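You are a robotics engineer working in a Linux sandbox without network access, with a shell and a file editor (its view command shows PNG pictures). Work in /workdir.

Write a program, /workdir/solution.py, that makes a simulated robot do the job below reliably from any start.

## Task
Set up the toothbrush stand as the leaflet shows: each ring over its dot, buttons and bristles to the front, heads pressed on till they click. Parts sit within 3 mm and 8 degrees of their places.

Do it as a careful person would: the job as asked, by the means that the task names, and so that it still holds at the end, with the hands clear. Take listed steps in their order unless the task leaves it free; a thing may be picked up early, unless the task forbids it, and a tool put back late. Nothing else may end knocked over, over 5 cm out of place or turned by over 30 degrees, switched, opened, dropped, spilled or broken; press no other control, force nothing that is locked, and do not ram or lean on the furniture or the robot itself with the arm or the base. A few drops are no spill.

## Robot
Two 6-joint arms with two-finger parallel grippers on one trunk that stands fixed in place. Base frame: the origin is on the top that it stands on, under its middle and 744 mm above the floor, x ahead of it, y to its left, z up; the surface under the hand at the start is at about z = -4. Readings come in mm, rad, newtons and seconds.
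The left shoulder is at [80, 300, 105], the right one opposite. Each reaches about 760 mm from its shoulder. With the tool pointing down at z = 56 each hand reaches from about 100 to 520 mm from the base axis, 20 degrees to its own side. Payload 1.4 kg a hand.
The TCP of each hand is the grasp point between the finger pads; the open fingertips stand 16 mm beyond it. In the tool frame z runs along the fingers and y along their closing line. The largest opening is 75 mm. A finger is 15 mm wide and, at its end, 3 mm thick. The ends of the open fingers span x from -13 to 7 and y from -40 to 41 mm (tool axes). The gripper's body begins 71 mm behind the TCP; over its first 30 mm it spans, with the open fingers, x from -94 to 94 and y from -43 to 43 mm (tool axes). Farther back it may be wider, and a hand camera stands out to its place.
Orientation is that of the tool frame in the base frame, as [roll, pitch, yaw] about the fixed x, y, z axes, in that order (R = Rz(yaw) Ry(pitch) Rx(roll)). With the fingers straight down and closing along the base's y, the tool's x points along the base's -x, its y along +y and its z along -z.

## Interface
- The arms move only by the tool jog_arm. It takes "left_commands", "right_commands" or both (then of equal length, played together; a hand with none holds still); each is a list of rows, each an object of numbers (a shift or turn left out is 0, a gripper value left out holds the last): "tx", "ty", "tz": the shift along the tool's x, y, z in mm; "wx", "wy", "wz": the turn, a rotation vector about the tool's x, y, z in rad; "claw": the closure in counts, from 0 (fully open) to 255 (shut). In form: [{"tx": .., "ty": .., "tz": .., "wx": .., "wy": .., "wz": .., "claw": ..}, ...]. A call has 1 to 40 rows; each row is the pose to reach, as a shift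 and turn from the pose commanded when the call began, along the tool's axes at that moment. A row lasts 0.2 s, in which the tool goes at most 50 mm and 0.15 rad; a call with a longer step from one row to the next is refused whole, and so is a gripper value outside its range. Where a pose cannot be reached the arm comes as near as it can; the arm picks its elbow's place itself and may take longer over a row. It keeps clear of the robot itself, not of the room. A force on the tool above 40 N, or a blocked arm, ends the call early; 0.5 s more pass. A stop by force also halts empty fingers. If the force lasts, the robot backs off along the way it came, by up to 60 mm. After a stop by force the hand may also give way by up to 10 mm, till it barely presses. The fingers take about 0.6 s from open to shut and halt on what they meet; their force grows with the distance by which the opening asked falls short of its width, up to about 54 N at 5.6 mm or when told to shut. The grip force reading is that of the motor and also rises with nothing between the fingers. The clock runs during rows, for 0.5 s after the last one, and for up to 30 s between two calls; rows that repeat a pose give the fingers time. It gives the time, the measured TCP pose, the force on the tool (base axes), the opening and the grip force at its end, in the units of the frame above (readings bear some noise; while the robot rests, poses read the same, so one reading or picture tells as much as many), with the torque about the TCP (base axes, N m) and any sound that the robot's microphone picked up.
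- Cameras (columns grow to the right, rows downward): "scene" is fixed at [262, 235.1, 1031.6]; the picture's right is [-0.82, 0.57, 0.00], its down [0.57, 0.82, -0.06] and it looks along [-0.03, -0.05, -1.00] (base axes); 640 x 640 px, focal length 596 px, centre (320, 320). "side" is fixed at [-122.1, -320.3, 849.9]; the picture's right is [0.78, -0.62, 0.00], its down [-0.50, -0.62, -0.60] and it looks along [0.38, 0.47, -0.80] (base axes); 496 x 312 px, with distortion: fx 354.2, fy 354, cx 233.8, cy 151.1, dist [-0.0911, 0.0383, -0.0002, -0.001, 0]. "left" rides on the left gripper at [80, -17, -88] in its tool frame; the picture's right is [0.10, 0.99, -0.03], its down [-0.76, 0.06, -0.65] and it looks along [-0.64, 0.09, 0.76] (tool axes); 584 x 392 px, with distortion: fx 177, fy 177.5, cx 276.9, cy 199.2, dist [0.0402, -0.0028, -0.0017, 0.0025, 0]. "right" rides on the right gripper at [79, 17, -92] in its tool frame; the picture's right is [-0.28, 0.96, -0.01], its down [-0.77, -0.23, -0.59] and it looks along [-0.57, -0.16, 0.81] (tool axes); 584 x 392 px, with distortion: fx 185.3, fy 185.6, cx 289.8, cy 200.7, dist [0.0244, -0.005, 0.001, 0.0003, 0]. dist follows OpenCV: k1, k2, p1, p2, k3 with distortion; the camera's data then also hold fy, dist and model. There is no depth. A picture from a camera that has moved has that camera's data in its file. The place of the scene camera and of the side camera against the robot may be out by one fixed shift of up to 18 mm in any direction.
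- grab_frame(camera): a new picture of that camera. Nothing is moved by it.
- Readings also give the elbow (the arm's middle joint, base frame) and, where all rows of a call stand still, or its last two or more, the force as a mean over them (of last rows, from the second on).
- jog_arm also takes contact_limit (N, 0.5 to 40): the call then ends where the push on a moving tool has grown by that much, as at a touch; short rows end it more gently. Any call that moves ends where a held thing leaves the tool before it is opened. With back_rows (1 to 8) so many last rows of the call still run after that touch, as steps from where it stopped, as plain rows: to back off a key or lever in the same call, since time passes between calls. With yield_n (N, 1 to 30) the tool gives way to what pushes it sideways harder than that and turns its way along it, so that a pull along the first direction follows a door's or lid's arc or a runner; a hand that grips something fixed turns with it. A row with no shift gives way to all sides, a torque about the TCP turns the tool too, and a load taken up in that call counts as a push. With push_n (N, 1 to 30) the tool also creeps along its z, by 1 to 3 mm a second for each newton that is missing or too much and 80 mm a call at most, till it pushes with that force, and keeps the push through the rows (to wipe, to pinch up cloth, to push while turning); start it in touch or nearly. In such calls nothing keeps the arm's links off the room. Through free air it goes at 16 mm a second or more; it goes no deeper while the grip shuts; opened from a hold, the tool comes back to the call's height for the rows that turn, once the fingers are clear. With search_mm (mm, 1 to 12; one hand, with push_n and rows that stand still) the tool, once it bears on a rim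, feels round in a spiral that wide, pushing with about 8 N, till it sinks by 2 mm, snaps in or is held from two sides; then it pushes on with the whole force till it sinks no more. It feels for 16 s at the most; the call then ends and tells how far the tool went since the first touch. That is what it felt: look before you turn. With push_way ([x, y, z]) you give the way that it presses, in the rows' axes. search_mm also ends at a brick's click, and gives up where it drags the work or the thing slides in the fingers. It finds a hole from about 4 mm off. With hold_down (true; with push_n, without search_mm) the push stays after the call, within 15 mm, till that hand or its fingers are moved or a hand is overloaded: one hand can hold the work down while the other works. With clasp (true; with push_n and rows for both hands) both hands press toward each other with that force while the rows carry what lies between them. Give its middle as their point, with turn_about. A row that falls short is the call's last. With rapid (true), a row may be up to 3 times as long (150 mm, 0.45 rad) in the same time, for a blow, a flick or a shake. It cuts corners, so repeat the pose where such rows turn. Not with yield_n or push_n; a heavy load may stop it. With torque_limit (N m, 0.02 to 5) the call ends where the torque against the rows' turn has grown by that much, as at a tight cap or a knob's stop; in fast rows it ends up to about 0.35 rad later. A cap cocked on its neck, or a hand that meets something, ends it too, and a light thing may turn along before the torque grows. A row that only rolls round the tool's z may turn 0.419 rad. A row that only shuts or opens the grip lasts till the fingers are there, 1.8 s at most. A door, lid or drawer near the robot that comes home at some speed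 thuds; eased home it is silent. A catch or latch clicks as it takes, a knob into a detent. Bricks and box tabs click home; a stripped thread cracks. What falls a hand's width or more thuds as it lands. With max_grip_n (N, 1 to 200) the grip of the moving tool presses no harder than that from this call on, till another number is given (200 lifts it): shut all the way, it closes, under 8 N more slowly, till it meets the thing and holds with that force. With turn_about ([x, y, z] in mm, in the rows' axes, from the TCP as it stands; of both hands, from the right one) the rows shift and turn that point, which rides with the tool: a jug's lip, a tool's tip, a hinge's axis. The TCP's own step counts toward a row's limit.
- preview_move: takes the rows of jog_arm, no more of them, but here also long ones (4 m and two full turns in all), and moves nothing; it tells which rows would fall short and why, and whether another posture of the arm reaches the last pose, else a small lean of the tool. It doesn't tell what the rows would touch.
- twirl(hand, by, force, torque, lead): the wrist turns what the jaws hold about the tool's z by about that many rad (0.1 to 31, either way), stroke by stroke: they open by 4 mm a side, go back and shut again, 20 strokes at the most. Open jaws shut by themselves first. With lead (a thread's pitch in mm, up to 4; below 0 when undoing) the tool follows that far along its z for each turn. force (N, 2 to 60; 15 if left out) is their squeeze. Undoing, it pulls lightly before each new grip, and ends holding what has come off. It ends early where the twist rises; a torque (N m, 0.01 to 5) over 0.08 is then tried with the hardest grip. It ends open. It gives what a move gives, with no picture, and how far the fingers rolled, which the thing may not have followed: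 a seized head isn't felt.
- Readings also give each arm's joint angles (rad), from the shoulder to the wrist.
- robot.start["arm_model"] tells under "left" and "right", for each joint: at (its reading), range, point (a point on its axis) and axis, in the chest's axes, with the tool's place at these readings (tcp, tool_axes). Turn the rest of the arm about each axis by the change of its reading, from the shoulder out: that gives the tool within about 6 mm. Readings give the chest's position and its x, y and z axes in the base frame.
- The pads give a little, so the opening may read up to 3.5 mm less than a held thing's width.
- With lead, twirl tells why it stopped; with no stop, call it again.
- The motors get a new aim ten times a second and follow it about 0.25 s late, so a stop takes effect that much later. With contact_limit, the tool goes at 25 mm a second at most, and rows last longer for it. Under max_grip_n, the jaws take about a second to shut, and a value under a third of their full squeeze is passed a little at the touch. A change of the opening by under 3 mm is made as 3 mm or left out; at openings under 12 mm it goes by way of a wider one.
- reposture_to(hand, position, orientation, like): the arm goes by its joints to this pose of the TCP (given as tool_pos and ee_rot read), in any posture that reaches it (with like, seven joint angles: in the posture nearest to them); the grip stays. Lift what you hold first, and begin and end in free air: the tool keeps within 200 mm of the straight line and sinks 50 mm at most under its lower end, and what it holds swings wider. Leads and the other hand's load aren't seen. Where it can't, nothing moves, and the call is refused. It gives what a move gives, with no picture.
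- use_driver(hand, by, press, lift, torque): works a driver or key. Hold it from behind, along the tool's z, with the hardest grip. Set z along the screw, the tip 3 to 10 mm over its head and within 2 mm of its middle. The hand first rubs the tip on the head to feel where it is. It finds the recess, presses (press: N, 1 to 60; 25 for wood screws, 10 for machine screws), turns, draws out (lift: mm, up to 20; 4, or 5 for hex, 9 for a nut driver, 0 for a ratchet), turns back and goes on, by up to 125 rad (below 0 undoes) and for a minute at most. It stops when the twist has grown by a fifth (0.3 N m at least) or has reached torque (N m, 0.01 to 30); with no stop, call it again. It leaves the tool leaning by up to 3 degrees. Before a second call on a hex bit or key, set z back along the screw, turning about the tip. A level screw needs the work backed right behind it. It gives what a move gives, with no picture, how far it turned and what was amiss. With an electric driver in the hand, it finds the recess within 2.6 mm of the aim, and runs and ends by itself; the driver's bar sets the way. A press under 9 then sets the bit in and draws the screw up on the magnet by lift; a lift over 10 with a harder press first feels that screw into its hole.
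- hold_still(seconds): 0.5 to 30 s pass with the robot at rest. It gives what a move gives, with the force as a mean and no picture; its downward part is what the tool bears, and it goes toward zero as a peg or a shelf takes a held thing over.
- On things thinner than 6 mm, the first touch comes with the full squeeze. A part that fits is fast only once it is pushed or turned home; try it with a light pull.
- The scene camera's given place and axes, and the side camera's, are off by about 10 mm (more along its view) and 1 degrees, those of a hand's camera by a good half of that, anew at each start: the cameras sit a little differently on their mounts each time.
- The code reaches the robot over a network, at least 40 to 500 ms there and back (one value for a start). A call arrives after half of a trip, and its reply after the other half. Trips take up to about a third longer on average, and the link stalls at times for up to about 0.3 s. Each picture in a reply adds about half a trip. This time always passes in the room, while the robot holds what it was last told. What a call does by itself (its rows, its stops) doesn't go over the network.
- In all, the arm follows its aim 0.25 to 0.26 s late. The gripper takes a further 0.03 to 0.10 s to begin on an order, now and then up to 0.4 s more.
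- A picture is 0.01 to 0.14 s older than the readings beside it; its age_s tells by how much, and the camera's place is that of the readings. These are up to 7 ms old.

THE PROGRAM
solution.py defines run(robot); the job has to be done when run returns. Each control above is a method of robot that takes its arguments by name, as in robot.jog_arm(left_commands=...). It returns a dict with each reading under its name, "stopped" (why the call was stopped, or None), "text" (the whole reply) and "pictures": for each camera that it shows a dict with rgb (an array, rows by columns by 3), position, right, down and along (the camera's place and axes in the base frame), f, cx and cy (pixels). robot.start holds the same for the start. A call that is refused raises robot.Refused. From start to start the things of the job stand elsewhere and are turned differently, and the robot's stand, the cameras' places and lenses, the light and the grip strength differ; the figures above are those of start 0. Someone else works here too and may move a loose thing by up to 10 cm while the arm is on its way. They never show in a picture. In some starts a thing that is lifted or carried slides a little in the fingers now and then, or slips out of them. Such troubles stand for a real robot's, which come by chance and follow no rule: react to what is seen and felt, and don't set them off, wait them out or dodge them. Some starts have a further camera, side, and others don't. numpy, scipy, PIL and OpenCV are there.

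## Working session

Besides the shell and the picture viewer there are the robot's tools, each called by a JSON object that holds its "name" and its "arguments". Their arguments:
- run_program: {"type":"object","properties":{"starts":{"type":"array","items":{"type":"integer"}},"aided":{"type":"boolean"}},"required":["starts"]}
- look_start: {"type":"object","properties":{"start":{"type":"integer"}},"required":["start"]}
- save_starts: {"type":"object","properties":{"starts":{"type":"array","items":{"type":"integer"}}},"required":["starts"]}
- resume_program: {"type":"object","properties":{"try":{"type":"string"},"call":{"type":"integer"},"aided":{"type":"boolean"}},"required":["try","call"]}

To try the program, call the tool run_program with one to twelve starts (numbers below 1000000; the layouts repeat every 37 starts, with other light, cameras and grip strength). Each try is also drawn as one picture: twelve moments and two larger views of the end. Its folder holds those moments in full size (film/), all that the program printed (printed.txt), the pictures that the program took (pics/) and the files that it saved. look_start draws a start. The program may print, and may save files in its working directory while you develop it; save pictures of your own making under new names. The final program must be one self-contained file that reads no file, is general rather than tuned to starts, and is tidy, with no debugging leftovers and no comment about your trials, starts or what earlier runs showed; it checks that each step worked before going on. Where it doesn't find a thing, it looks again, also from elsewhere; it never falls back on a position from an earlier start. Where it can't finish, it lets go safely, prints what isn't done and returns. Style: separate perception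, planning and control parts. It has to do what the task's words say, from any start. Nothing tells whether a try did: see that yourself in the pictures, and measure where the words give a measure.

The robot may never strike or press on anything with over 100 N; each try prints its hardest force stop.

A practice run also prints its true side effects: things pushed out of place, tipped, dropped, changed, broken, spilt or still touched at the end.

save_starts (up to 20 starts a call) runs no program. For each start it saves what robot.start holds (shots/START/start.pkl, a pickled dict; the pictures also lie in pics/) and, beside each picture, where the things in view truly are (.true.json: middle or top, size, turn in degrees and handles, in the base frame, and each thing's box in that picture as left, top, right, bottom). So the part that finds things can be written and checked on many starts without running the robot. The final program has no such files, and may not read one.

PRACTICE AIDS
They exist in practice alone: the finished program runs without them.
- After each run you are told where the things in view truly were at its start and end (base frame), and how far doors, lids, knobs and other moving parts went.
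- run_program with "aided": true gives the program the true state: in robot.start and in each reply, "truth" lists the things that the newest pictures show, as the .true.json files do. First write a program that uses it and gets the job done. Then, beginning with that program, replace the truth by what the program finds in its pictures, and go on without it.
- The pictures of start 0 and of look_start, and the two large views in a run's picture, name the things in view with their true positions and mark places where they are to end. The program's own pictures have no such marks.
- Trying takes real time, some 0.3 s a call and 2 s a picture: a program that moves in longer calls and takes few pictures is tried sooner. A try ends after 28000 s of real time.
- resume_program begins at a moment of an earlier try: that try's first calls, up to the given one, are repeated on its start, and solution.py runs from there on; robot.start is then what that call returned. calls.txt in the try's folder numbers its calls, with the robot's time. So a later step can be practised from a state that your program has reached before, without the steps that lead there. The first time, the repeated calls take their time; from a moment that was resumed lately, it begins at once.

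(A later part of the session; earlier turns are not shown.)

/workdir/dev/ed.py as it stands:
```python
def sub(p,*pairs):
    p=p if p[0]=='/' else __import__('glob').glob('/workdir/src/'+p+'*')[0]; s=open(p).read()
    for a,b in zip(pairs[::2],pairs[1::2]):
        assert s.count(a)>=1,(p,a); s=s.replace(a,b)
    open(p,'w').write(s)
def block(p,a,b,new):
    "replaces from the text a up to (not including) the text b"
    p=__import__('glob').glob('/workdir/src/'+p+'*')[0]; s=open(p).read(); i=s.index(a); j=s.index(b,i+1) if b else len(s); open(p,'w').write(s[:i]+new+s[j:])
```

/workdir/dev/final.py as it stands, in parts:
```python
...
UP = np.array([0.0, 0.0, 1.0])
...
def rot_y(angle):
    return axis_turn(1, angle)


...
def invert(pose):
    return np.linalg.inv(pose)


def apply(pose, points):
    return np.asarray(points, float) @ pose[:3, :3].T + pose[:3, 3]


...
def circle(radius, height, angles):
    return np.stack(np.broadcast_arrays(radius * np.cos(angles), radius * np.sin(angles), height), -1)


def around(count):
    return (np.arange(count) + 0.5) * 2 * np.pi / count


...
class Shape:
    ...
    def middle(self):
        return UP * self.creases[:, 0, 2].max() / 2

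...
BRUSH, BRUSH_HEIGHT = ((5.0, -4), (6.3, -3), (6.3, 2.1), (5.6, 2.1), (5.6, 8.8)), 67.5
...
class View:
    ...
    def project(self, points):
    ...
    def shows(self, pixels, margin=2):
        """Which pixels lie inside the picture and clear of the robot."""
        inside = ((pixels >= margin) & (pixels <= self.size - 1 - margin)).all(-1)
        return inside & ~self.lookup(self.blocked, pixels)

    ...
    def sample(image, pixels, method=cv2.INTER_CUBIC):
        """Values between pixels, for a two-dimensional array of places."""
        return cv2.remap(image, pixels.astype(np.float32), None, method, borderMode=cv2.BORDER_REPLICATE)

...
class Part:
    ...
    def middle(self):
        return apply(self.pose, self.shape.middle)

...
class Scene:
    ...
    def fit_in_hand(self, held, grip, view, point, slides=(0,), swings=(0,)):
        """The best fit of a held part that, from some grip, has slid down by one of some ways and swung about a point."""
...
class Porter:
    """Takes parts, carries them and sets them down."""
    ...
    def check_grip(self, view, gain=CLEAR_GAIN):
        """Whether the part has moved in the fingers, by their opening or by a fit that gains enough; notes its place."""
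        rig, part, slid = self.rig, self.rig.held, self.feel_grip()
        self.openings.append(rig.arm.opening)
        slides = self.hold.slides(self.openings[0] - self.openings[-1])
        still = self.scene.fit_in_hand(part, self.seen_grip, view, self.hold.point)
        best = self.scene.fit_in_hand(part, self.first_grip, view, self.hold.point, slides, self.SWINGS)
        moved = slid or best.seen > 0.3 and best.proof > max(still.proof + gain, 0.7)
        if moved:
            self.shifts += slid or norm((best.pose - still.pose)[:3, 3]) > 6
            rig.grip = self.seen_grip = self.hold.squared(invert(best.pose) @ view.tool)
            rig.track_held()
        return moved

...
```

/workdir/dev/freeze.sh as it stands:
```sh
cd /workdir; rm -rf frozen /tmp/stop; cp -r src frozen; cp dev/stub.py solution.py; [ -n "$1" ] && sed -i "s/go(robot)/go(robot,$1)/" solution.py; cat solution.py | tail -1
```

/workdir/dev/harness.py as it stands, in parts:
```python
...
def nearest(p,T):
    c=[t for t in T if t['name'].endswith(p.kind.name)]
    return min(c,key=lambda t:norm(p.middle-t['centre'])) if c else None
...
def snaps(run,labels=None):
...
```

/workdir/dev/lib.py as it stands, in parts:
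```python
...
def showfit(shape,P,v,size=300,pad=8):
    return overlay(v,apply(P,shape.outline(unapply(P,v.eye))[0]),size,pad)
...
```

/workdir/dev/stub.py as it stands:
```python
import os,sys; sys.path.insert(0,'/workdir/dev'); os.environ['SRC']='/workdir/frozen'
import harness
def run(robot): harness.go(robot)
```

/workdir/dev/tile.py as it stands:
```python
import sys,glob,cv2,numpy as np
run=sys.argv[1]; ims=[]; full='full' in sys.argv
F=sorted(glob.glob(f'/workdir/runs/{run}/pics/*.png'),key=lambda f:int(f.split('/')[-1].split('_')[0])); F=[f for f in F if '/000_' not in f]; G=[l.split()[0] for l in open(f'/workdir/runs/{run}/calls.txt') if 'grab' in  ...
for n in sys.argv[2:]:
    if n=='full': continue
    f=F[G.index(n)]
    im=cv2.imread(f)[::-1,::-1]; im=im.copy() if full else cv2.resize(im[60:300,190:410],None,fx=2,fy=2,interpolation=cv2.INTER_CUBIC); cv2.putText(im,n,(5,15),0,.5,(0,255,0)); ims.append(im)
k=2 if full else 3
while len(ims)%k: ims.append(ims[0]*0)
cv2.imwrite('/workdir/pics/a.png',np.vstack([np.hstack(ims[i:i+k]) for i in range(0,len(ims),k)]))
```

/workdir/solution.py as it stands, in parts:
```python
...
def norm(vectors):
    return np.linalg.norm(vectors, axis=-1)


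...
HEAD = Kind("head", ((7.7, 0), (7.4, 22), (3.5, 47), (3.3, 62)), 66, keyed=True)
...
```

```bash
cd /workdir && awk '$1>=316 && $1<=345' runs/043_start70/log.txt | grep -a "lower\|jam\|HEARD" | cut -c1-200 | head -60; grep -a HEARD runs/043_start70/log.txt; python dev/tile.py 043_start70 314 316 384 484 485 450
```

```text
317    lower 19.00 [-0.2   2.02  3.96] [1.  1.6 2.3]
320    lower 13.50 [6.23 6.48 6.42] [-0.5  0.2  6.4]
322 jam white head [313 -73 214] y-178 t0 s0.89 {d[-1.5 -0.9 25.1] dy-4 t1}
325    lower 19.00 [ 0.57 -0.21  0.98] [0.3 0.1 2.8]
331    lower 13.50 [0.98 1.01 5.79] [-0.3  0.2  5.2]
333 jam white head [309 -74 214] y-178 t0 s0.89 {d[-1.8  0.2 25.8] dy-4 t1}
336    lower 19.00 [-1.12  1.89  0.92] [-1.5 -0.6 -1.1]
339    lower 13.50 [2.63 1.23 6.03] [-0.5 -0.6  4.5]
341 jam white head [314 -73 214] y-178 t0 s0.89 {d[-1.  -0.2 25. ] dy-5 t1}
344    lower 19.00 [ 0.19 -1.1   0.63] [-0.9 -1.6 -0.8]
139 139Traceback (most recent call last):
  File "/workdir/dev/tile.py", line 6, in <module>
    f=F[G.index(n)]
        ~~~~~~~^^^
ValueError: '314' is not in list
```

View /workdir/pics/a.png

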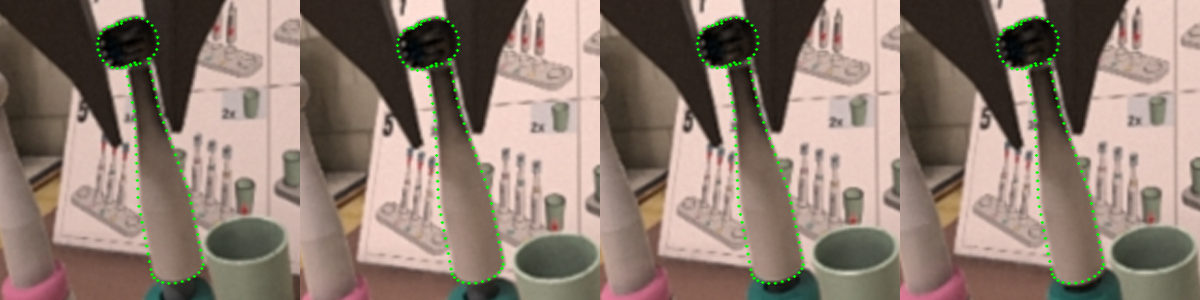

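```bash
cd /workdir && cat src/22_edges.py; grep -n "def sharpen" -B3 -A32 src/24_find.py; grep -n "^class Part" -A60 src/24_find.py
```

```text
# ======================================================================================
# Perception: fitting outlines to the edges in pictures
# ======================================================================================

def find_edges(view, points, outward, reach):
    """Looks across projected outline points for the nearest strong edge.

    Returns how many pixels outward each edge lies, the directions of the search and a weight for each.
    """
    pixels = view.project(points)
    along = unit(view.project(points + 0.1 * np.cross(unit(points - view.eye), outward)) - pixels)
    across = along[:, ::-1] * [1, -1]
    steps = np.arange(-np.ceil(2 * reach) - 2, np.ceil(2 * reach) + 3) / 2
    line = pixels[:, None] + steps[:, None] * across[:, None]
    strips = view.sample(view.levels, np.hstack([line + side * along[:, None] for side in (-0.8, 0, 0.8)]))
    profile = strips.reshape(len(points), 3, len(steps), 3).mean(1)
    slope = norm(profile[:, 2:] - profile[:, :-2])
    before, here, after, steps = slope[:, :-2], slope[:, 1:-1], slope[:, 2:], steps[2:-2]
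    score = np.sqrt(here) * ((here >= before) & (here > after)) * np.exp(-0.5 * (steps / reach) ** 2)
    pick = np.arange(len(points)), score.argmax(1)
    before, here, after = before[pick], here[pick], after[pick]
    offset = steps[pick[1]] + np.clip(0.25 * (after - before) / np.maximum(2 * here - before - after, 1e-6), -0.3, 0.3)
    return offset, across, (score[pick] > 0) * np.clip((here - 4) / 12, 0, 1)


def open_to_view(view, points, others):
    """Which points the picture shows, clear of the robot and of other things."""
    seen = view.shows(view.project(points)) & (unapply(view.pose, points)[..., 2] > 20)
    for other in others:
        if seen.any():
            seen[seen] = ~other.hides(view.eye, points[seen])
    return seen


@dataclass
class Fit:
    """A fitted pose, the growth in size, the share of the outline that lies on edges, and the share in view."""
    pose: np.ndarray
    growth: float
    support: float
    seen: float


def credible(shift, ray, depth_share=0.35):
    """What to take for real of a shift that one picture shows; along the line of sight it tells the least."""
    return 0.8 * shift + (depth_share - 0.8) * (shift @ ray) * ray


def fit_outline(shape, pose, views, freedom, others=(), reach=4.0, pivot=None, growth=0.0):
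    """Moves a shape until its outline lies on the pictures' edges.

    The columns of freedom are the likely errors of the pose: shifts and turns about the pivot.
    Each picture may be out by a small shift of its own, and all edges by a common swell.
    """
    pivot = apply(pose, shape.middle) if pivot is None else pivot
    size = freedom.shape[1]
    values = np.zeros(size + 2 + 2 * len(views))

    def current():
        motion = freedom @ values[:size]
        return shifted(turned_about(pivot, motion[3:]) @ pose, motion[:3]), pivot + motion[:3], 1 + growth * values[size]

    for span in np.maximum(reach * 0.72 ** np.arange(8), 1.5):
        moved, centre, grown = current()
        normal, pull = np.eye(len(values)), -values.copy()
        on_edge = in_view = best_share = 0.0
        for k, view in enumerate(views):
            points, outward = shape.outline(unapply(moved, view.eye))
            points, outward = apply(moved, grown * points), outward @ moved[:3, :3].T
            seen = open_to_view(view, points, others)
            if seen.sum() < 5:
                continue
            points, outward, pixel = points[seen], outward[seen], view.pixel_size(centre)
            offsets, across, weights = find_edges(view, points, outward, span)
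            gradient = ((view.project(points[:, None] + 0.1 * np.eye(3)) - view.project(points)[:, None])
                        * across[:, None]).sum(2) / 0.1
            slopes = np.zeros((len(points), len(values)))
            slopes[:, :size] = np.hstack([gradient, np.cross(points - centre, gradient)]) @ freedom
            slopes[:, size] = growth * (gradient * (points - moved[:3, 3])).sum(1)
            slopes[:, size + 1] = 0.2
            slopes[:, size + 2 + 2 * k:size + 4 + 2 * k] = across * view.doubt / pixel
            errors = offsets - slopes[:, size + 1:] @ values[size + 1:]
            worth = min(1.0, 1.2 / pixel) ** 2
            on_edge += worth * ((weights > 0.15) & (abs(errors) < max(0.8, 0.7 / pixel))).sum()
            in_view, best_share = in_view + worth * len(points), max(best_share, seen.mean())
            weights = worth * weights / (1 + (errors / (0.35 * span)) ** 2) / 0.8 ** 2
            normal += slopes.T @ (slopes * weights[:, None])
            pull += slopes.T @ (weights * errors)
        values += np.linalg.solve(normal, pull)
    moved, _, grown = current()
    return Fit(moved, grown, on_edge / max(in_view, 1e-6), best_share)
365-    return max([3.0] + [min(2.2 / view.pixel_size(part.middle), 5) for view in views])
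366-
367-
368:def sharpen(part, views, palette, others, freedom):
369-    """A part fitted to the edges in some pictures, and scored by its edges and its colour."""
370-    fit = fit_outline(part.shape, part.pose, views, freedom, others, edge_reach(part, views))
371-    part = replace(part, pose=fit.pose, seen=fit.seen, support=fit.support)
372-    return replace(part, contrast=colour_contrast(part, views, palette, others)[0])
373-
374-
375-def fit_part(part, views, palette, others, freedom):
376-    """A part fitted to some pictures; where it has a front, that is found anew."""
377-    if part.kind.keyed:
378-        find_front = find_panel if part.kind is HANDLE else find_blue_side
379-        part = find_front(sharpen(part, views, palette, others, freedom), views, others)
380-    return sharpen(part, views, palette, others, freedom)
381-
382-
383-def straight_edges(view):
384-    """For the longest straight edges in a picture: both normals of the plane through each and the eye, and its ray."""
385-    ends = cv2.createLineSegmentDetector().detect(np.uint8(view.levels.mean(2).clip(105, 360) - 105))[0].reshape(-1, 2, 2)
386-    lengths = norm(ends[:, 0] - ends[:, 1]) * view.shows(ends.mean(1))
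387-    rays = view.rays(ends[np.argsort(-lengths)[:60]]).reshape(-1, 2, 3)
388-    rays = np.vstack([rays, rays[:, ::-1]])
389-    return unit(np.cross(rays[:, 0], rays[:, 1])), unit(rays.sum(1))
390-
391-
392-def rod_axes(first, second, radius):
393-    """Points and directions of the axes of rods that would show a straight edge of each of two pictures."""
394-    (normals, rays), (others, _) = straight_edges(first), straight_edges(second)
395-    starts = first.eye + radius * normals
396-    depths = (radius + (second.eye - starts) @ others.T) / (rays @ others.T + 1e-9)
397-    points, directions = starts[:, None] + depths[..., None] * rays[:, None], unit(np.cross(normals[:, None], others))
398-    return points[depths > 40], directions[depths > 40]
399-
400-
8:class Part:
9-    """A part as it was last seen.
10-
11-    With it go how well its colour stood out, the share of its outline in view, and how much of that lay on edges.
12-    """
13-    kind: Kind
14-    colour: str
15-    shape: Shape
16-    pose: np.ndarray
17-    contrast: float = 0.0
18-    seen: float = 0.0
19-    support: float = 0.0
20-
21-    def __str__(self):
22-        return f"{self.colour} {self.kind.name}"
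23-
24-    @property
25-    def score(self):
26-        return np.sqrt(max(self.contrast, 0) * max(self.support - 0.25, 0) / 0.75)
27-
28-    @property
29-    def proof(self):
30-        """The support, drawn toward a middling one where little of the part is in view."""
31-        return np.average([self.support, 0.7], weights=[self.seen, 0.25])
32-
33-    @property
34-    def middle(self):
35-        return apply(self.pose, self.shape.middle)
36-
37-    @property
38-    def lying(self):
39-        return abs(self.pose[2, 2]) < 0.7
40-
41-    @property
42-    def plumb(self):
43-        return abs(self.pose[2, 2]) > np.cos(0.12)
44-
45-    def hides(self, eye, points):
46-        rays, offset = unit(points - eye), self.middle - eye
47-        if (norm(np.cross(rays, offset)) > self.shape.middle[2] + self.kind.radius).all():
48-            return np.zeros(len(points), bool)
49-        return self.shape.hides(unapply(self.pose, eye), unapply(self.pose, points), 1.0)
50-
51-    def overlaps(self, other):
52-        mine, theirs = (apply(part.pose, part.shape.discs[:, :3]) for part in (self, other))
53-        return (norm(mine[:, None] - theirs) < 0.6 * (self.shape.discs[:, 6:7] + other.shape.discs[:, 6])).any()
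54-
55-
56-class Group:
57-    """Several things that are fitted as one, in the base frame."""
58-
59-    def __init__(self, site, parts):
60-        self.things, self.parts = [site] + parts, parts
61-
62-    def outline(self, eye):
63-        rows = []
64-        for thing in self.things:
65-            points, outward = thing.shape.outline(unapply(thing.pose, eye))
66-            row = np.hstack([apply(thing.pose, points), outward @ thing.pose[:3, :3].T])
67-            for part in self.parts:
68-                row = row if part is thing else row[~part.hides(eye, row[:, :3])]
```

```bash
cd /workdir/dev && cat > u23.py <<'EOF'
from harness import *
lib.debug=lambda *a:None
ims=[]
for run,ns in (('043_start70',(314,316,384,484,485)),('043_start80',(338,374,411))):
  for lab,n,V,S,p,T in snaps(run,('in hand',)):
    if n not in ns: continue
    h=min((q for q in S.parts if q.kind.name=='head'),key=lambda q:norm(q.middle-p.middle)); v=V[0]; h.kind=HEAD
    ims.append(showfit(h.shape,h.pose,v,330))
cv2.imwrite('/workdir/pics/a.png',np.vstack([np.hstack(ims[:4]),np.hstack(ims[4:8])])[...,::-1])
EOF
python u23.py; grep -n "def showfit" -A12 lib.py; grep -n "def colour_contrast" -A25 ../src/24_find.py; tail -1 ../solution.py
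```

```text
117:def showfit(shape,P,v,size=300,pad=8):
118-    return overlay(v,apply(P,shape.outline(unapply(P,v.eye))[0]),size,pad)
119-def psurvey(run):
120-    s,V,F,cal,X,T=survey(run); sh={h:ArmShape(cal[h].kinematics,cal[h].mount) for h in HANDS}; pal=Palette(V,sh)
121-    for v in V: pal.balance(v)
122-    return V,cal,sh,pal,X,T
123-def untint(t): 
124-    g=t[...,2]*10; return np.clip(np.exp(np.stack([g+t[...,0],g,g+t[...,1]],-1))*190,0,255).astype(np.uint8)
125-def pscene(run):
126-    V,cal,sh,pal,X,T=psurvey(run); site=find_stand(V,pal); find_board(V,pal,site); S=Scene(site,pal); f=f'/workdir/dev/cache/{run}_parts.pkl'
127-    if not os.path.exists(f):
128-        D=S.discover(V)
129-        for d in D:
203:def colour_contrast(part, views, palette, others=(), shifts=np.zeros((1, 3)), band=0.0):
204-    """How much more of a part's colour lies just inside its outline than outside, for some shifts of it."""
205-    total, weight = np.zeros(len(shifts)), 1e-6
206-    for view in views:
207-        points, outward = part.shape.outline(unapply(part.pose, view.eye), marks=False)
208-        every = slice(None, None, len(points) // 40 + 1)
209-        points, outward = apply(part.pose, points[every]), outward[every] @ part.pose[:3, :3].T
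210-        seen, pixel = open_to_view(view, points, others), view.pixel_size(part.middle)
211-        if seen.sum() > 5:
212-            step = outward[seen] * max(band, 1.6 * pixel, 1.4, 0.13 * part.kind.radius)
213-            pixels = view.project(np.vstack([points[seen] - step, points[seen] + step]) + shifts[:, None])
214-            contrast = palette.contrast(part.colour, *np.hsplit(view.sample(view.tints, pixels), 2))
215-            one_sided = norm(contrast @ (outward[seen] - outward[seen].mean(0))) / seen.sum()
216-            worth = seen.mean() * min(1.0, 1.2 / pixel) ** 2
217-            total, weight = total + worth * (contrast.mean(1) - 0.7 * one_sided), weight + worth
218-    return total / max(weight, 0.3)
219-
220-
221-def align_by_colour(part, spot, lying, views, palette, others):
222-    """The best resting pose of a part near a spot."""
223-    def trial(direction, centre, along, across):
224-        rotation = lying_turn(part.kind, direction) if lying else part.pose[:3, :3]
225-        shifts = level_grid((-2, -2), (3, 3), 1, 0).reshape(-1, 3) * [along, across, 0] @ rot_z(direction).T
226-        moved = replace(part, pose=resting_pose(part, rotation, centre))
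227-        scores = colour_contrast(moved, views, palette, others, shifts, band=0.8 * across)
228-        return scores.max(), direction, centre + shifts[scores.argmax()], rotation
    print("Not done: " + ", ".join(map(str, left_over)) + "." if left_over else "The toothbrush stand is set up.")
```

View /workdir/pics/a.png

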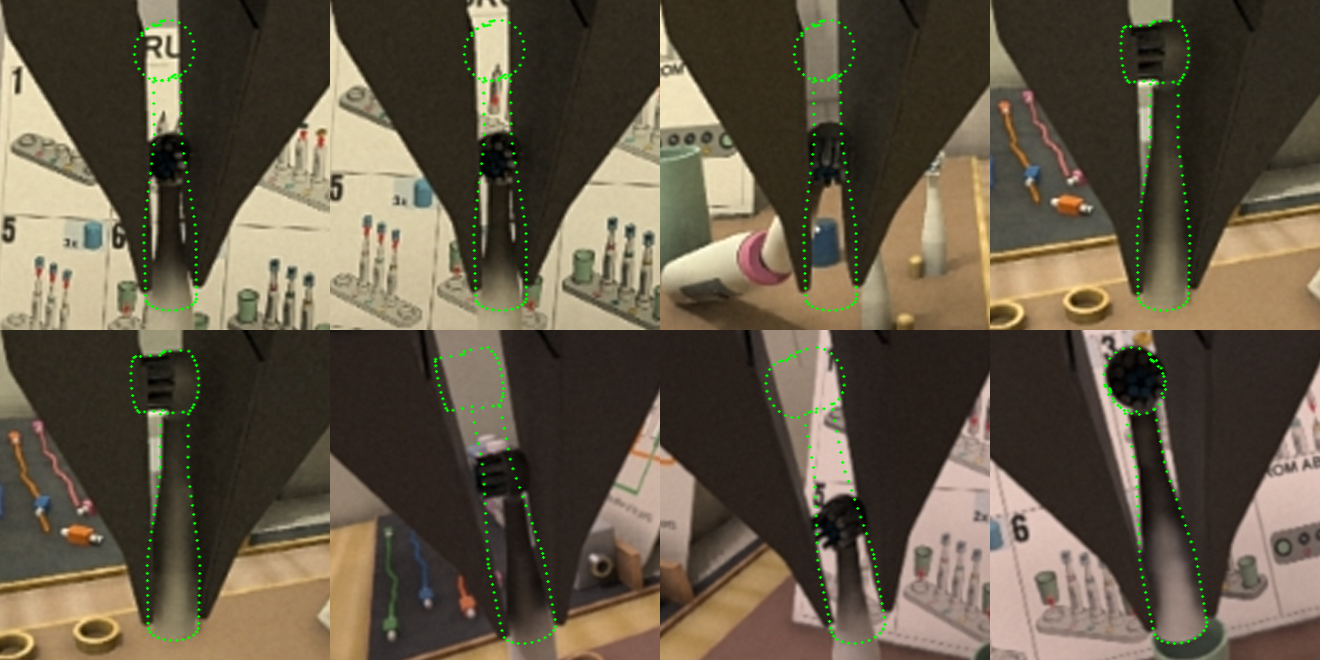

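```bash
cd /workdir/dev && grep -n "levels" ../src/2[01]*.py | head; cat > u22.py <<'EOF'
from harness import *
lib.debug=lambda *a:None
def br(h,v):
    pts=apply(h.pose,h.shape.scale*(np.r_[2,0,BRUSH_HEIGHT]+circle(3,0,around(8))@rot_y(np.pi/2).T)); px=v.project(pts); L=v.sample(v.rgb.astype(np.float32),px[None])[0].mean(1); ok=v.shows(px)
    return '[%d %d]'%(ok.sum(),np.median(L))
for run in sys.argv[1:]:
  for lab,n,V,S,p,T in snaps(run,('in hand',)):
    if p.kind.name!='head': continue
    h=min((q for q in S.parts if q.kind.name=='head'),key=lambda q:norm(q.middle-p.middle)); v=V[0]; h.kind=HEAD
    grip=invert(h.pose)@v.tool; pt=np.r_[0,0,grip[2,3]-10]
    still=S.fit_in_hand(h,grip,v,pt); o=[]
    for sl in (np.arange(-8,9,4),np.arange(12,49,4)):
        best=S.fit_in_hand(h,grip,v,pt,sl,Porter.SWINGS); o+=['| %.2f %.2f c%.2f'%(best.proof,best.seen,best.contrast),br(best,v),(best.pose-still.pose)[:3,3].round()]
    print(run[-2:],n,'true %.0f'%(nearest(h,T)['centre'][2]-h.middle[2]),'%.2f %.2f c%.2f'%(still.proof,still.seen,still.contrast),br(still,v),*o,flush=True)
EOF
python u22.py 043_start70 043_start80 040_start80 2>&1 | tail -40
```

```text
../src/20_camera.py:68:    def levels(self):
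70 314 true -26 0.72 0.13 c0.00 [0 174] | 0.71 0.21 c0.38 [0 209] [-1. -1. -9.] | 0.84 0.33 c0.50 [2 8] [ -1.  -1. -22.]
70 316 true -26 0.75 0.13 c0.00 [0 208] | 0.81 0.14 c0.18 [0 207] [-2. -1. -0.] | 0.85 0.32 c0.59 [2 11] [ -0.  -0. -21.]
70 324 true -25 0.80 0.13 c0.00 [0 209] | 0.78 0.14 c0.24 [0 209] [-2. -1. -0.] | 0.85 0.33 c0.58 [2 12] [ -0.   1. -21.]
70 335 true -25 0.80 0.13 c0.00 [0 227] | 0.80 0.13 c0.00 [0 227] [0. 0. 0.] | 0.82 0.32 c0.68 [1 17] [ -0.   0. -21.]
70 343 true -25 0.78 0.13 c0.00 [0 234] | 0.78 0.13 c0.00 [0 234] [0. 0. 0.] | 0.84 0.33 c0.69 [1 26] [ -2.  -1. -20.]
70 351 true -26 0.75 0.13 c0.00 [0 227] | 0.76 0.14 c0.23 [0 223] [-2. -1. -0.] | 0.85 0.32 c0.61 [1 19] [ -0.   0. -21.]
70 359 true -25 0.72 0.13 c0.00 [0 233] | 0.78 0.14 c0.18 [0 232] [-2. -2. -0.] | 0.86 0.35 c0.55 [1 19] [  1.   0. -22.]
70 370 true -25 0.78 0.13 c0.00 [0 225] | 0.80 0.13 c0.00 [0 199] [1. 0. 0.] | 0.84 0.33 c0.67 [1 15] [ -1.  -0. -21.]
70 381 true -25 0.75 0.13 c0.00 [0 202] | 0.71 0.14 c0.35 [0 200] [-2. -1.  0.] | 0.85 0.32 c0.51 [1 12] [ -0.   0. -21.]
70 384 true -14 0.65 0.13 c0.00 [0 115] | 0.74 0.19 c0.36 [0 98] [-6. -2. -6.] | 0.67 0.25 c0.32 [0 42] [  3.   1. -11.]
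70 448 true -34 0.71 0.11 c0.00 [0 137] | 0.68 0.20 c0.21 [0 101] [-0. -4. -9.] | 0.89 0.46 c0.60 [3 48] [  1.  -0. -32.]
70 450 true -1 0.90 0.48 c0.55 [4 54] | 0.90 0.48 c0.55 [4 54] [0. 0. 0.] | 0.82 0.67 c0.47 [6 100] [  4.  12. -11.]
70 484 true -1 0.79 0.11 c0.00 [0 34] | 0.79 0.11 c0.00 [0 34] [0. 0. 0.] | 0.47 0.47 c0.19 [7 63] [  0.   4. -39.]
70 485 true -1 0.76 0.11 c0.00 [0 31] | 0.79 0.11 c0.00 [0 36] [-0.  1. -0.] | 0.46 0.47 c0.22 [7 67] [  1.   7. -39.]
70 506 true -1 0.73 0.10 c0.00 [0 29] | 0.76 0.11 c0.00 [0 29] [-0. -1.  0.] | 0.46 0.33 c0.18 [2 50] [  0.  -0. -33.]
80 338 true -23 0.43 0.29 c0.18 [8 124] | 0.61 0.35 c0.30 [8 122] [-0.  0. -7.] | 0.80 0.41 c0.62 [8 33] [ -0.  -0. -17.]
80 342 true 3 0.83 0.49 c0.69 [8 68] | 0.85 0.51 c0.74 [8 58] [-0.  0. -0.] | 0.69 0.70 c0.75 [8 47] [  3.  -9. -15.]
80 344 true 3 0.81 0.50 c0.67 [8 52] | 0.81 0.51 c0.72 [8 49] [-0.  0. -1.] | 0.64 0.69 c0.76 [8 42] [  3.  -9. -15.]
80 374 true -34 0.61 0.37 c0.17 [8 134] | 0.70 0.35 c0.43 [8 199] [ 5.  5. -6.] | 0.71 0.77 c0.59 [8 28] [  6.   8. -34.]
80 376 true -34 0.54 0.35 c0.18 [8 124] | 0.65 0.35 c0.44 [6 188] [ 4.  3. -4.] | 0.88 0.74 c0.66 [8 34] [  6.   6. -35.]
80 381 true -6 0.84 0.73 c0.55 [8 29] | 0.84 0.78 c0.66 [8 40] [-4. -4. -7.] | 0.75 0.77 c0.68 [8 45] [ -5.  -5. -10.]
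80 383 true -5 0.76 0.74 c0.69 [8 29] | 0.85 0.76 c0.69 [8 35] [-2. -2. -4.] | 0.74 0.78 c0.69 [8 52] [ -6.  -6. -10.]
80 411 true 0 0.82 0.38 c0.35 [6 8] | 0.83 0.38 c0.38 [6 8] [0. 0. 0.] | 0.71 0.63 c0.35 [8 26] [ -1.   1. -23.]
80 413 true -1 0.83 0.36 c0.34 [6 8] | 0.80 0.38 c0.47 [6 27] [ 3.  0. -3.] | 0.74 0.73 c0.38 [8 30] [ -0.   0. -28.]
80 462 true -0 0.82 0.38 c0.40 [6 16] | 0.82 0.38 c0.40 [6 16] [0. 0. 0.] | 0.63 0.74 c0.38 [8 49] [  0.  -0. -36.]
80 464 true -1 0.81 0.39 c0.47 [6 16] | 0.81 0.39 c0.47 [6 16] [0. 0. 0.] | 0.66 0.56 c0.47 [8 31] [  3.   1. -28.]
80 508 true -1 0.83 0.37 c0.41 [6 12] | 0.83 0.37 c0.41 [6 12] [0. 0. 0.] | 0.70 0.55 c0.49 [8 28] [ -6.  -1. -11.]
80 510 true -0 0.78 0.35 c0.41 [6 11] | 0.83 0.30 c0.37 [6 18] [0. 0. 1.] | 0.61 0.69 c0.40 [8 29] [ -1.  -0. -28.]
80 315 true -1 0.85 0.31 c0.23 [8 21] | 0.85 0.31 c0.23 [8 21] [0. 0. 0.] | 0.65 0.56 c0.46 [8 28] [  0.   4. -22.]
80 358 true -2 0.87 0.40 c0.31 [8 15] | 0.87 0.40 c0.31 [8 15] [0. 0. 0.] | 0.64 0.66 c0.33 [8 30] [ -2.  -3. -24.]
```

```bash
cd /workdir/dev && sed -n 60,80p ../src/20_camera.py; grep -n "^def " ../src/24_find.py; grep -n "def shows_shaft" -A14 ../src/24_find.py
```

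```text
    @staticmethod
    def sample(image, pixels, method=cv2.INTER_CUBIC):
        """Values between pixels, for a two-dimensional array of places."""
        return cv2.remap(image, pixels.astype(np.float32), None, method, borderMode=cv2.BORDER_REPLICATE)

    @property
    @functools.lru_cache(KEPT_READY)
    def levels(self):
        """The picture with its shadows stretched, for finding edges."""
        return cv2.LUT(self.rgb, 22 * np.sqrt(np.arange(256, dtype=np.float32) + 12))

    @functools.lru_cache(KEPT_READY)
    def tints_against(self, white):
        return tint(cv2.GaussianBlur(self.rgb, (0, 0), 0.6)) - np.float32(white)

    @property
    def tints(self):
        return self.tints_against(self.white)

    def outline_mask(self, clouds):
137:def best_views(views, point, count):
142:def find_plates(views, palette):
157:def find_stand(views, palette):
174:def find_board(views, palette, site):
193:def resting_pose(part, rotation, spot):
199:def lying_turn(kind, direction, roll=0.0):
203:def colour_contrast(part, views, palette, others=(), shifts=np.zeros((1, 3)), band=0.0):
221:def align_by_colour(part, spot, lying, views, palette, others):
241:def align_freely(part, views, palette, others, step, sway):
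254:def end_for_end(part):
259:def ways_round(part):
264:def find_mouth(cover, views):
277:def shows_shaft(ring, view, palette):
286:def turned_on_axis(part, angle):
290:def find_panel(handle, views, others):
308:def find_blue_side(head, views, others):
321:def tuft_points(part, view):
328:def find_bristles(part, views):
338:def follow_bristles(part, views):
354:def resting_freedom(part, shift=3.0):
363:def edge_reach(part, views):
368:def sharpen(part, views, palette, others, freedom):
375:def fit_part(part, views, palette, others, freedom):
383:def straight_edges(view):
392:def rod_axes(first, second, radius):
401:def rod_strength(lines, radius, views):
414:def find_fallen_handles(views, palette, site, known, near):
437:def find_blobs(kind, colour, palette, tints, background, step):
445:def find_parts(wanted, views, palette, site, known, ground, earlier=()):
277:def shows_shaft(ring, view, palette):
278-    """Whether a grey shaft, and not the ring's own inner wall, shows in its hole."""
279-    ring = sharpen(ring, [view], palette, (), np.eye(6, 3))
280-    points = ring.shape.scale * np.array([circle(0, np.linspace(9, 12, 12), 0), circle(7.5, 9, around(12))])
281-    tints = view.sample(view.tints, view.project(apply(ring.pose, points)))
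282-    core, face = (np.median(tints, 1) - palette.colours["white"])[:, :2]
283-    return core @ face < 0.7 * face @ face
284-
285-
286-def turned_on_axis(part, angle):
287-    return replace(part, pose=part.pose @ make_pose(rot_z(angle)))
288-
289-
290-def find_panel(handle, views, others):
291-    """A handle turned about its axis to where its dark panel shows, within the outline that each picture gives it."""
```

```bash
cd /workdir/dev && python - <<'EOF'
from ed import *
sub('24','''def turned_on_axis(part, angle):''','''def brush_light(head, view):
    """How light a picture is where a head's brush should be. Between the fingers, a brush lies in deep shade."""
    points = head.shape.scale * (BRUSH_HEIGHT * UP + circle(3, 2, around(8)) @ rot_y(np.pi / 2).T)
    return np.median(view.sample(view.levels, view.project(apply(head.pose, points))[None]))


def turned_on_axis(part, angle):''')
sub('65','''        moved = slid or best.seen''','''        if part.kind is HEAD and brush_light(still, view) > brush_light(best, view) + 60:
            gain = -0.1
        moved = slid or best.seen''')
EOF
cd .. && python dev/build.py && sh dev/freeze.sh 'slide=3,limit=560'
```

```text
unused []
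undefined []
lines 3000 long []
def run(robot): harness.go(robot,slide=3,limit=560)
```

{"name": "run_program", "arguments": {"starts": [70,73], "aided": true}}

```text
start 70: the program ran to its end; ended at 1355 s after 564 calls; force stops 0; side effects: teeth head is still touched; picture: runs/044_start70/film.png
truly, at the start (base frame, mm): toothbrush handle middle [251.0, 165.0, 79.0], turned 178.0 degrees; pink ring middle [232.0, 80.0, 11.0], turned -7.0 degrees; brush cover middle [157.0, -255.0, 12.0], turned 26.0 degrees; toothbrush handle middle [321.0, 167.0, 79.0], turned -19.0 degrees; teal ring middle [392.0, 64.0, 11.0], turned -77.0 degrees; brush cover middle [323.0, -500.0, 12.0], turned -126.0 degrees; toothbrush handle middle [391.0, 170.0, 79.0], turned -19.0 degrees; yellow ring middle [321.0, 104.0, 11.0], turned 35.0 degrees; brush cover middle [434.0, -356.0, 20.0], turned 53.0 degrees; mint rinsing cup middle [430.0, -118.0, 43.0], turned -105.0 degrees; mint rinsing cup middle [430.0, -261.0, 43.0], turned 131.0 degrees; brush head middle [256.0, -427.0, 41.0], turned -87.0 degrees; brush head middle [342.0, -406.0, 41.0], turned -72.0 degrees; brush head middle [416.0, -425.0, 41.0], turned -110.0 degrees; orange coupling middle [342.0, 355.0, 16.0], turned -44.0 degrees; inlet block middle [454.0, 411.0, 47.0], turned -96.0 degrees
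truly, at the end (base frame, mm): toothbrush handle middle [312.0, -74.0, 95.0], turned -91.0 degrees; pink ring middle [313.0, -74.0, 144.0], turned -44.0 degrees; brush cover middle [157.0, -255.0, 12.0], turned 26.0 degrees; toothbrush handle middle [316.0, -178.0, 95.0], turned -85.0 degrees; teal ring middle [313.0, -126.0, 144.0], turned -78.0 degrees; brush cover middle [323.0, -500.0, 12.0], turned -126.0 degrees; toothbrush handle middle [314.0, -126.0, 95.0], turned -88.0 degrees; yellow ring middle [316.0, -178.0, 144.0], turned -4.0 degrees; brush cover middle [434.0, -356.0, 20.0], turned 53.0 degrees; mint rinsing cup middle [430.0, -118.0, 43.0], turned -105.0 degrees; mint rinsing cup middle [430.0, -261.0, 43.0], turned 131.0 degrees; brush head middle [311.0, -73.0, 185.0], turned -89.0 degrees; brush head middle [313.0, -127.0, 205.0], turned -86.0 degrees; brush head middle [416.0, -425.0, 41.0], turned -110.0 degrees; toothbrush stand middle [303.0, -127.0, 26.0], turned -88.0 degrees; toothbrush work board middle [461.0, -121.0, 9.0], turned -88.0 degrees
[352] white head (left): the white head has slid in the fingers
[396] white head (left): the white head has slid in the fingers
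[466] white head (left): the white head has slid in the fingers
[531] white head (left): the white head is on its shaft, but has not clicked
calls 561 cpu 232 real 1888 mem 323

start 73: the program ran to its end; ended at 1387 s after 564 calls; force stops 0; side effects: teeth board is still touched; picture: runs/044_start73/film.png
truly, at the start (base frame, mm): toothbrush handle middle [133.0, 483.0, 73.0], turned -52.0 degrees; pink ring middle [164.0, 393.0, 4.0], turned -151.0 degrees; brush cover middle [398.0, -15.0, 13.0], turned -71.0 degrees; toothbrush handle middle [202.0, 500.0, 73.0], turned 49.0 degrees; teal ring middle [218.0, 440.0, 4.0], turned -95.0 degrees; brush cover middle [318.0, 28.0, 13.0], turned 150.0 degrees; toothbrush handle middle [271.0, 517.0, 73.0], turned -131.0 degrees; yellow ring middle [298.0, 449.0, 4.0], turned 123.0 degrees; brush cover middle [429.0, 92.0, 13.0], turned 107.0 degrees; mint rinsing cup middle [414.0, 270.0, 37.0], turned 104.0 degrees; mint rinsing cup middle [381.0, 156.0, 37.0], turned -97.0 degrees; brush head middle [255.0, -110.0, 35.0], turned -85.0 degrees; brush head middle [351.0, -91.0, 35.0], turned -49.0 degrees; brush head middle [387.0, -59.0, 35.0], turned -142.0 degrees; blue pyjama shorts middle [414.0, -320.0, 24.0], its own corners (two of the hem, then the upper outer ends) [[416.0, -368.0, -7.0], [529.0, -334.0, -7.0], [516.0, -225.0, -4.0], [365.0, -236.0, -5.0]], the middle of its top edge [484.0, -280.0, -7.0], 19% lying open; toothbrush work board middle [402.0, 243.0, 2.0], turned -76.0 degrees
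truly, at the end (base frame, mm): toothbrush handle middle [269.0, 156.0, 90.0], turned -77.0 degrees; pink ring middle [245.0, 258.0, 140.0], turned -105.0 degrees; brush cover middle [398.0, -15.0, 13.0], turned -71.0 degrees; toothbrush handle middle [257.0, 208.0, 90.0], turned -76.0 degrees; teal ring middle [257.0, 208.0, 140.0], turned -74.0 degrees; brush cover middle [318.0, 28.0, 13.0], turned 150.0 degrees; toothbrush handle middle [244.0, 258.0, 90.0], turned -77.0 degrees; yellow ring middle [269.0, 156.0, 140.0], turned 122.0 degrees; brush cover middle [429.0, 92.0, 13.0], turned 107.0 degrees; mint rinsing cup middle [414.0, 270.0, 37.0], turned 104.0 degrees; mint rinsing cup middle [381.0, 156.0, 37.0], turned -97.0 degrees; brush head middle [245.0, -20.0, 7.0], turned -120.0 degrees; brush head middle [255.0, 207.0, 179.0], turned -77.0 degrees; brush head middle [268.0, 155.0, 179.0], turned -76.0 degrees; toothbrush stand middle [246.0, 204.0, 19.0], turned -76.0 degrees; toothbrush work board middle [402.0, 243.0, 2.0], turned -76.0 degrees
[288] white head (left): a straight move is out of the left arm's reach
[338] white head (left): a straight move is out of the left arm's reach
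[367] white head (left): the white head is not where it should be
calls 561 cpu 259 real 1955 mem 331
```

```bash
cd /workdir && python dev/build.py go; awk '$1+0>=280' runs/044_start73/log.txt | grep -av "watch\|press\|examine" | cut -c1-170 | head -120
```

```text
unused []
undefined []
lines 3000 long []
284 at grip white head [ 256 -111   37] y-175 t0 s0.80 {d[ 0.6 -1.1  1.9] dy0 t0} 1.99 [ 1.1 -1.2 -0.2]
284    seen 0.96 1.00 [ 2.61  1.91 -0.64]
285 gripped 12.80 14.24 [ 1.  -0.9  0.2]
286 lifted None white head [ 256 -109   55] y-175 t1 s0.80 {d[1.6 1.  1.3] dy-1 t1} 12.80
286 INJECTED slide 36
288 in hand white head [243 257 210] y-166 t4 s0.70 {d[-1.3  1.   1.4] dy-2 t3} 0.63 0.89 0.52 True True
288 PRINT white head (left): a straight move is out of the left arm's reach
292 in hand white head [154  -8  71] y45 t2 s0.83 {d[-2.9 -2.6  0.9] dy-2 t3} 0.83 0.86 0.57 False False
294 in hand white head [154  -7  44] y45 t1 s0.78 {d[-3.4 -2.9 -0.3] dy-3 t3} 0.82 0.86 0.58 False False
295    lower 8.00 [-0.6  -0.02  0.53] [-0.5 -0.7  0.8]
297    lower 2.50 [ 0.23  0.35 -0.76] [ 0.8 -0.3  0.5]
298    lower -0.50 [-0.05  0.21  2.27] [2.  0.  4.1]
309 stand
309    stand 0.76 [ 0.19 -0.07 -0.28]
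313    found white head [154  -3  28] y47 t0 s0.84 {d[-3.2 -1.9  2. ] dy0 t0}
324 plan white head (left) left 2.66 True
334 at grip white head [154  -3  28] y47 t0 s0.80 {d[-2.9 -2.4  2.2] dy0 t0} 1.06 [-0.4  0.1  0.7]
334    seen 0.90 0.68 [0.16 0.45 0.46]
335 gripped 12.60 14.24 [0.3 1.4 0.3]
336 lifted None white head [153  -1  52] y47 t1 s0.80 {d[-2.6 -2.3  2.8] dy-1 t0} 12.60
336 INJECTED slide 22
338 in hand white head [242 256 210] y-167 t9 s0.68 {d[-4.6 -2.8  2.7] dy-4 t1} 0.66 0.85 0.38 True True
338 PRINT white head (left): a straight move is out of the left arm's reach
342 in hand white head [151  -8  66] y7 t13 s0.85 {d[-2.6 -1.4 -6.6] dy-4 t9} 0.80 0.80 0.47 False False
344 in hand white head [153  -8  44] y8 t3 s0.87 {d[-1.1 -0.6  1.8] dy-4 t9} 0.85 0.87 0.38 False False
345    lower 8.00 [-0.35  0.18  0.03] [-0.3  0.5  0.6]
347    lower 2.50 [-0.03  0.27  0.86] [ 1.2 -0.7  3. ]
348    lower -0.50 [-0.31  0.16  3.57] [0.9 0.9 4.6]
359 stand
359    stand 0.78 [ 0.3  -0.17 -0.02]
363    found white head [167  -5  30] y-163 t0 s0.10 {d[-28.8  -9.5  26.6] dy-176 t79}
367    found white head [155  -5  29] y9 t0 s0.00 {d[-40.5  -9.4  25.8] dy-4 t79}
367 PRINT white head (left): the white head is not where it should be
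372 search [155.  -5.   4.]
372    guess white head [196   3   3] y108 t89 s0.73 {d[ 0.3 -1.1 -0.2] dy95 t79}
376    found white head [194   3   6] y137 t79 s0.89 {d[-1.8 -1.4  2.9] dy124 t79}
382    found white head [352 -89  37] y-139 t0 s0.57 {d[1.3 1.7 1.8] dy-0 t0}
382 plan white head (left) right 5.62 False
389 at grip white head [352 -90  37] y-139 t0 s0.75 {d[1.1 1.5 2. ] dy-0 t0} 0.92 [0.  0.4 0.5]
389    seen 1.00 0.60 [-1.03 -1.56 -1.46]
390 gripped 12.80 14.24 [ 0.6 -1.2  1.2]
391 lifted None white head [351 -91  56] y-139 t1 s0.75 {d[-0.4  0.1  1.6] dy-0 t1} 12.80
391 INJECTED slide 36
393 in hand white head [261 -35  49] y-135 t2 s0.90 {d[-0.1 -1.2  0.8] dy-13 t3} 0.62 0.87 0.40 False True
395 in hand white head [261 -36  50] y-135 t2 s0.93 {d[-0.2 -1.5  1.2] dy-13 t2} 0.89 0.89 0.40 False False
396    lower 8.00 [ 0.28  0.13 -1.2 ] [-0.6 -0.1  0.3]
400    lower 2.50 [-0.08  0.03 -0.85] [0.6 0.5 0.6]
401    lower -0.50 [0.25 0.2  1.37] [1.  0.8 0.8]
407    found white head [260 -33  37] y-121 t0 s0.80 {d[0.3 1.7 2.4] dy1 t0}
407 plan white head (middle) left 2.15 True
420 at grip white head [260 -34  37] y-121 t0 s0.75 {d[0.3 1.3 2. ] dy1 t0} 1.07 [-0.6 -0.9  0.4]
420    seen 0.91 1.00 [ 2.07  0.34 -0.61]
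421 gripped 12.80 14.24 [ 0.5 -0.5 -0.3]
422 lifted None white head [260 -32  60] y-121 t0 s0.75 {d[0.1 1.  1.6] dy1 t0} 12.80
424 in hand white head [255 204 237] y-166 t4 s0.41 {d[ 1.  -1.9  0.9] dy1 t0} 0.79 0.83 0.30 False False
426 in hand white head [257 205 216] y-166 t1 s0.42 {d[ 0.3 -1.2  1.9] dy1 t0} 0.81 0.81 0.30 False False
426 hover white head [256 206 216] y-166 t1 s0.75 {d[-1.1 -0.1  2.2] dy1 t0} 12.80
426    target 0.90 0.79 [ 0.54 -0.39 -1.14] 1.17
427    lower 19.00 [-0.14 -0.38  0.91] [ 0.5 -0.1  0.7]
430    lower 13.50 [-0.18 -0.64 -0.39] [ 0.8 -1.1  1.6]
431    lower 9.00 [0.46 0.49 0.27] [0.3 0.  1.5]
432    lower 4.25 [-1.28  0.67  0.01] [1.2 0.3 1.8]
433    lower -0.50 [ 0.31 -0.08  0.8 ] [ 0.2 -0.1  2. ]
434 down white head [256 206 189] y-166 t0 s0.75 {d[-1.4 -0.6  1.3] dy1 t0}
442 HEARD snap None
454    found white head [254 206 180] y-167 t0 s0.72 {d[-0.5 -1.   1. ] dy-0 t0}
454 verify white head (middle) [ 0.94  0.01 -0.64] -0.99
458    found white head [387 -59  37] y129 t0 s0.79 {d[ 0.3 -0.4  2.3] dy1 t0}
458 plan white head (right) right 3.36 True
468 at grip white head [387 -59  37] y129 t0 s0.80 {d[ 0.1 -0.4  2.4] dy1 t0} 1.25 [-1.1  0.1  1.2]
468    seen 0.95 1.00 [ 2.5  -0.82 -0.4 ]
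469 gripped 12.80 14.24 [-0.5  0.4  0.5]
470 lifted None white head [386 -61  58] y129 t1 s0.80 {d[ 0.5 -0.8  2.1] dy0 t1} 12.80
472 in hand white head [265 160 218] y-166 t1 s0.55 {d[ -0.8   2.7 -23. ] dy-0 t1} 0.77 0.73 0.47 False False
474 in hand white head [268 157 194] y-166 t3 s0.51 {d[  0.5   1.1 -15.3] dy-0 t1} 0.79 0.73 0.29 False False
474 hover white head [267 156 210] y-166 t1 s0.80 {d[0.2 0.  1.1] dy-0 t1} 12.80
474    target 0.90 0.83 [-0.25  0.79 -0.19] 0.63
475    lower 19.00 [ 1.34 -0.07 -5.19] [1.3 2.9 1.6]
481    lower 13.50 [ 1.36 -0.18 -3.86] [ 0.2  0.6 -0.6]
482    lower 9.00 [ 0.34 -0.01 -5.09] [1.8 2.  0.4]
483    lower 4.25 [ 0.57 -0.96 -4.22] [1.4 1.7 0.8]
484    lower -0.50 [1.49 2.24 0.44] [1.2 1.4 1.2]
485 down white head [269 157 190] y-166 t0 s0.80 {d[-0.1  0.5  1.5] dy-0 t1}
491 HEARD snap None
504    found white head [268 155 181] y-166 t1 s0.77 {d[-0.4 -0.   1.6] dy-0 t1}
504 verify white head (right) [ 0.29 -0.33  0.02] 0.13
508    found white head [194   4   8] y161 t79 s0.87 {d[-1.6 -0.3  4.8] dy148 t79}
531 plan white head (left) left 11.23 False
541 at grip white head [194   3   7] y161 t79 s0.73 {d[-1.6 -0.6  4.3] dy148 t79} 1.32 [0.1 1.1 0.4]
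541    seen 0.84 1.00 [-2.34 -0.66 -1.45]
542 gripped 12.80 14.24 [0.4 0.  1.4]
543 lifted None white head [192   7  28] y164 t79 s0.73 {d[-2.9 -0.2  3.2] dy151 t79} 12.80
545 in hand white head [245 -21  50] y-158 t96 s0.86 {d[ 2. -1. -0.] dy52 t89} 0.72 0.80 0.65 False False
547    lower 8.00 [-0.54 -0.35  0.55] [-0.4  0.1  0.3]
548    lower 2.50 [ 0.64 -0.39  0.39] [0.  0.2 0.5]
549    lower -0.50 [-0.33 -0.81  1.52] [0.2 0.  1.9]
555    found white head [244 -20  11] y37 t87 s0.90 {d[-1.3 -0.4  3.7] dy-113 t87}
555 plan white head (left) left 7.89 False
```

```bash
cd /workdir && awk '$1+0>=345' runs/044_start70/log.txt | grep -av "watch\|examine\|lower" | cut -c1-170 | grep -a "in hand\|PRINT\|INJ\|press\|verify\|HEARD" | head -70
```

```text
348 INJECTED slide 36
350 in hand white head [310 -75 222] y-179 t16 s0.66 {d[-1.2  2.   8.5] dy-1 t3} 0.68 0.84 0.43 False False
352 in hand white head [315 -72 197] y-178 t2 s0.68 {d[-1.5  0.3  6.3] dy0 t4} 0.67 0.81 0.56 False True
352 PRINT white head (left): the white head has slid in the fingers
357 in hand white head [ 138 -558   77] y-0 t3 s0.51 {d[-2.1  1.5  3.3] dy-0 t5} 0.73 0.77 0.64 False False
359 in hand white head [ 138 -559   47] y-0 t4 s0.52 {d[-2.1  1.6  3.1] dy-0 t5} 0.72 0.76 0.63 False False
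391 INJECTED slide 22
394 in hand white head [312 -74 227] y-178 t4 s0.85 {d[-0.9 -1.6  3.8] dy-16 t3} 0.71 0.82 0.29 True True
396 in hand white head [310 -71 220] y-178 t4 s0.88 {d[-0.9  0.9  2.3] dy-17 t4} 0.82 0.86 0.30 False False
396 PRINT white head (left): the white head has slid in the fingers
400 in hand white head [ 140 -564   72] y0 t9 s0.50 {d[-3.3  0.4 -2.2] dy-16 t4} 0.77 0.85 0.37 False False
402 in hand white head [ 139 -561   47] y-0 t1 s0.60 {d[-3.3  0.6  2.3] dy-16 t4} 0.81 0.83 0.31 False False
436 INJECTED slide 36
439 in hand white head [314 -76 223] y-178 t2 s0.78 {d[ 4.6 -1.1 16. ] dy-1 t2} 0.65 0.84 0.29 False False
441 in hand white head [316 -74 203] y-178 t2 s0.69 {d[ 3.7  0.1 11.7] dy-1 t4} 0.70 0.81 0.32 False False
446 in hand white head [315 -73 200] y-178 t3 s0.70 {d[ 2.3 -1.  11.2] dy-1 t5} 0.65 0.81 0.28 False False
451 in hand white head [316 -72 200] y-178 t3 s0.74 {d[ 1.8 -1.2 11.9] dy-0 t5} 0.70 0.83 0.28 False False
456 in hand white head [314 -74 195] y-178 t1 s0.74 {d[2.1 0.4 7.2] dy-0 t4} 0.69 0.81 0.32 False False
461 in hand white head [316 -73 190] y-178 t3 s0.82 {d[3.  0.5 2.2] dy1 t2} 0.66 0.82 0.42 False False
466 in hand white head [313 -73 186] y-178 t5 s0.82 {d[ 2.1  1.  -0.9] dy1 t2} 0.66 0.83 0.43 False True
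466 PRINT white head (left): the white head has slid in the fingers
478 verify white head (left) [-1.03  0.84  0.38] 0.79
496 in hand white head [315 -77 244] y-177 t17 s0.39 {d[ 7.5 -5.1 -3.1] dy3 t0} 0.72 0.74 0.15 False False
498 in hand white head [309 -71 210] y-178 t7 s0.00 {d[ 0.1  0.7 -3.5] dy1 t1} 0.69 0.79 0.15 False False
510    press 3.00 [ 0.8 -1.2  3.7] 3.40 False
511    press 6.00 [ 0.2 -1.1  5.8] 5.75 False
512    press 9.00 [ 0.5 -0.4  8.1] 5.75 False
513    press 12.00 [0.3 0.2 8.6] 5.75 False
514    press 15.00 [-0.3  0.2 11.4] 5.75 False
515    press 18.00 [-0.3 -0.5 14.8] 5.75 False
516    press 21.00 [ 0.4 -0.4 16.9] 5.75 False
517    press 24.00 [ 1.2 -0.3 18.5] 6.00 False
518    press 27.00 [ 2.4 -0.7 22.1] 8.64 False
519    press 30.00 [ 1.5 -0.7 24.2] 11.61 False
520    press 33.00 [ 2.6 -0.1 28.3] 11.61 False
521 HEARD None stopped in row 2 (left hand): the arm was blocked (hand on something outside); the commanded pose is now the measured one
522    press 36.00 [ 2.  -1.1 26.7] 11.61 False
523    press 32.00 [ 1.9  0.5 26.2] 11.61 False
524    press 28.00 [ 2.4  0.  22.4] 11.61 False
525    press 24.00 [ 2.   0.8 19.4] 11.61 False
526    press 20.00 [ 0.4  1.9 18.7] 11.61 False
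527    press 16.00 [ 0.5  2.3 13.7] 11.61 False
528    press 12.00 [0.7 1.5 9. ] 11.61 False
529    press 8.00 [1.3 0.8 7.7] 11.61 False
530    press 4.00 [1.1 0.  2.9] 11.61 False
531    press 0.00 [1.2 0.7 0.6] 11.61 False
531 PRINT white head (left): the white head is on its shaft, but has not clicked
554 in hand white head [ 310 -126  249] y-178 t1 s0.00 {d[0.9 1.6 2.6] dy-2 t1} 0.78 0.78 0.14 False False
556 in hand white head [ 318 -118  221] y-180 t20 s0.53 {d[4.7 8.  0.3] dy-4 t1} 0.81 0.74 0.18 False False
```

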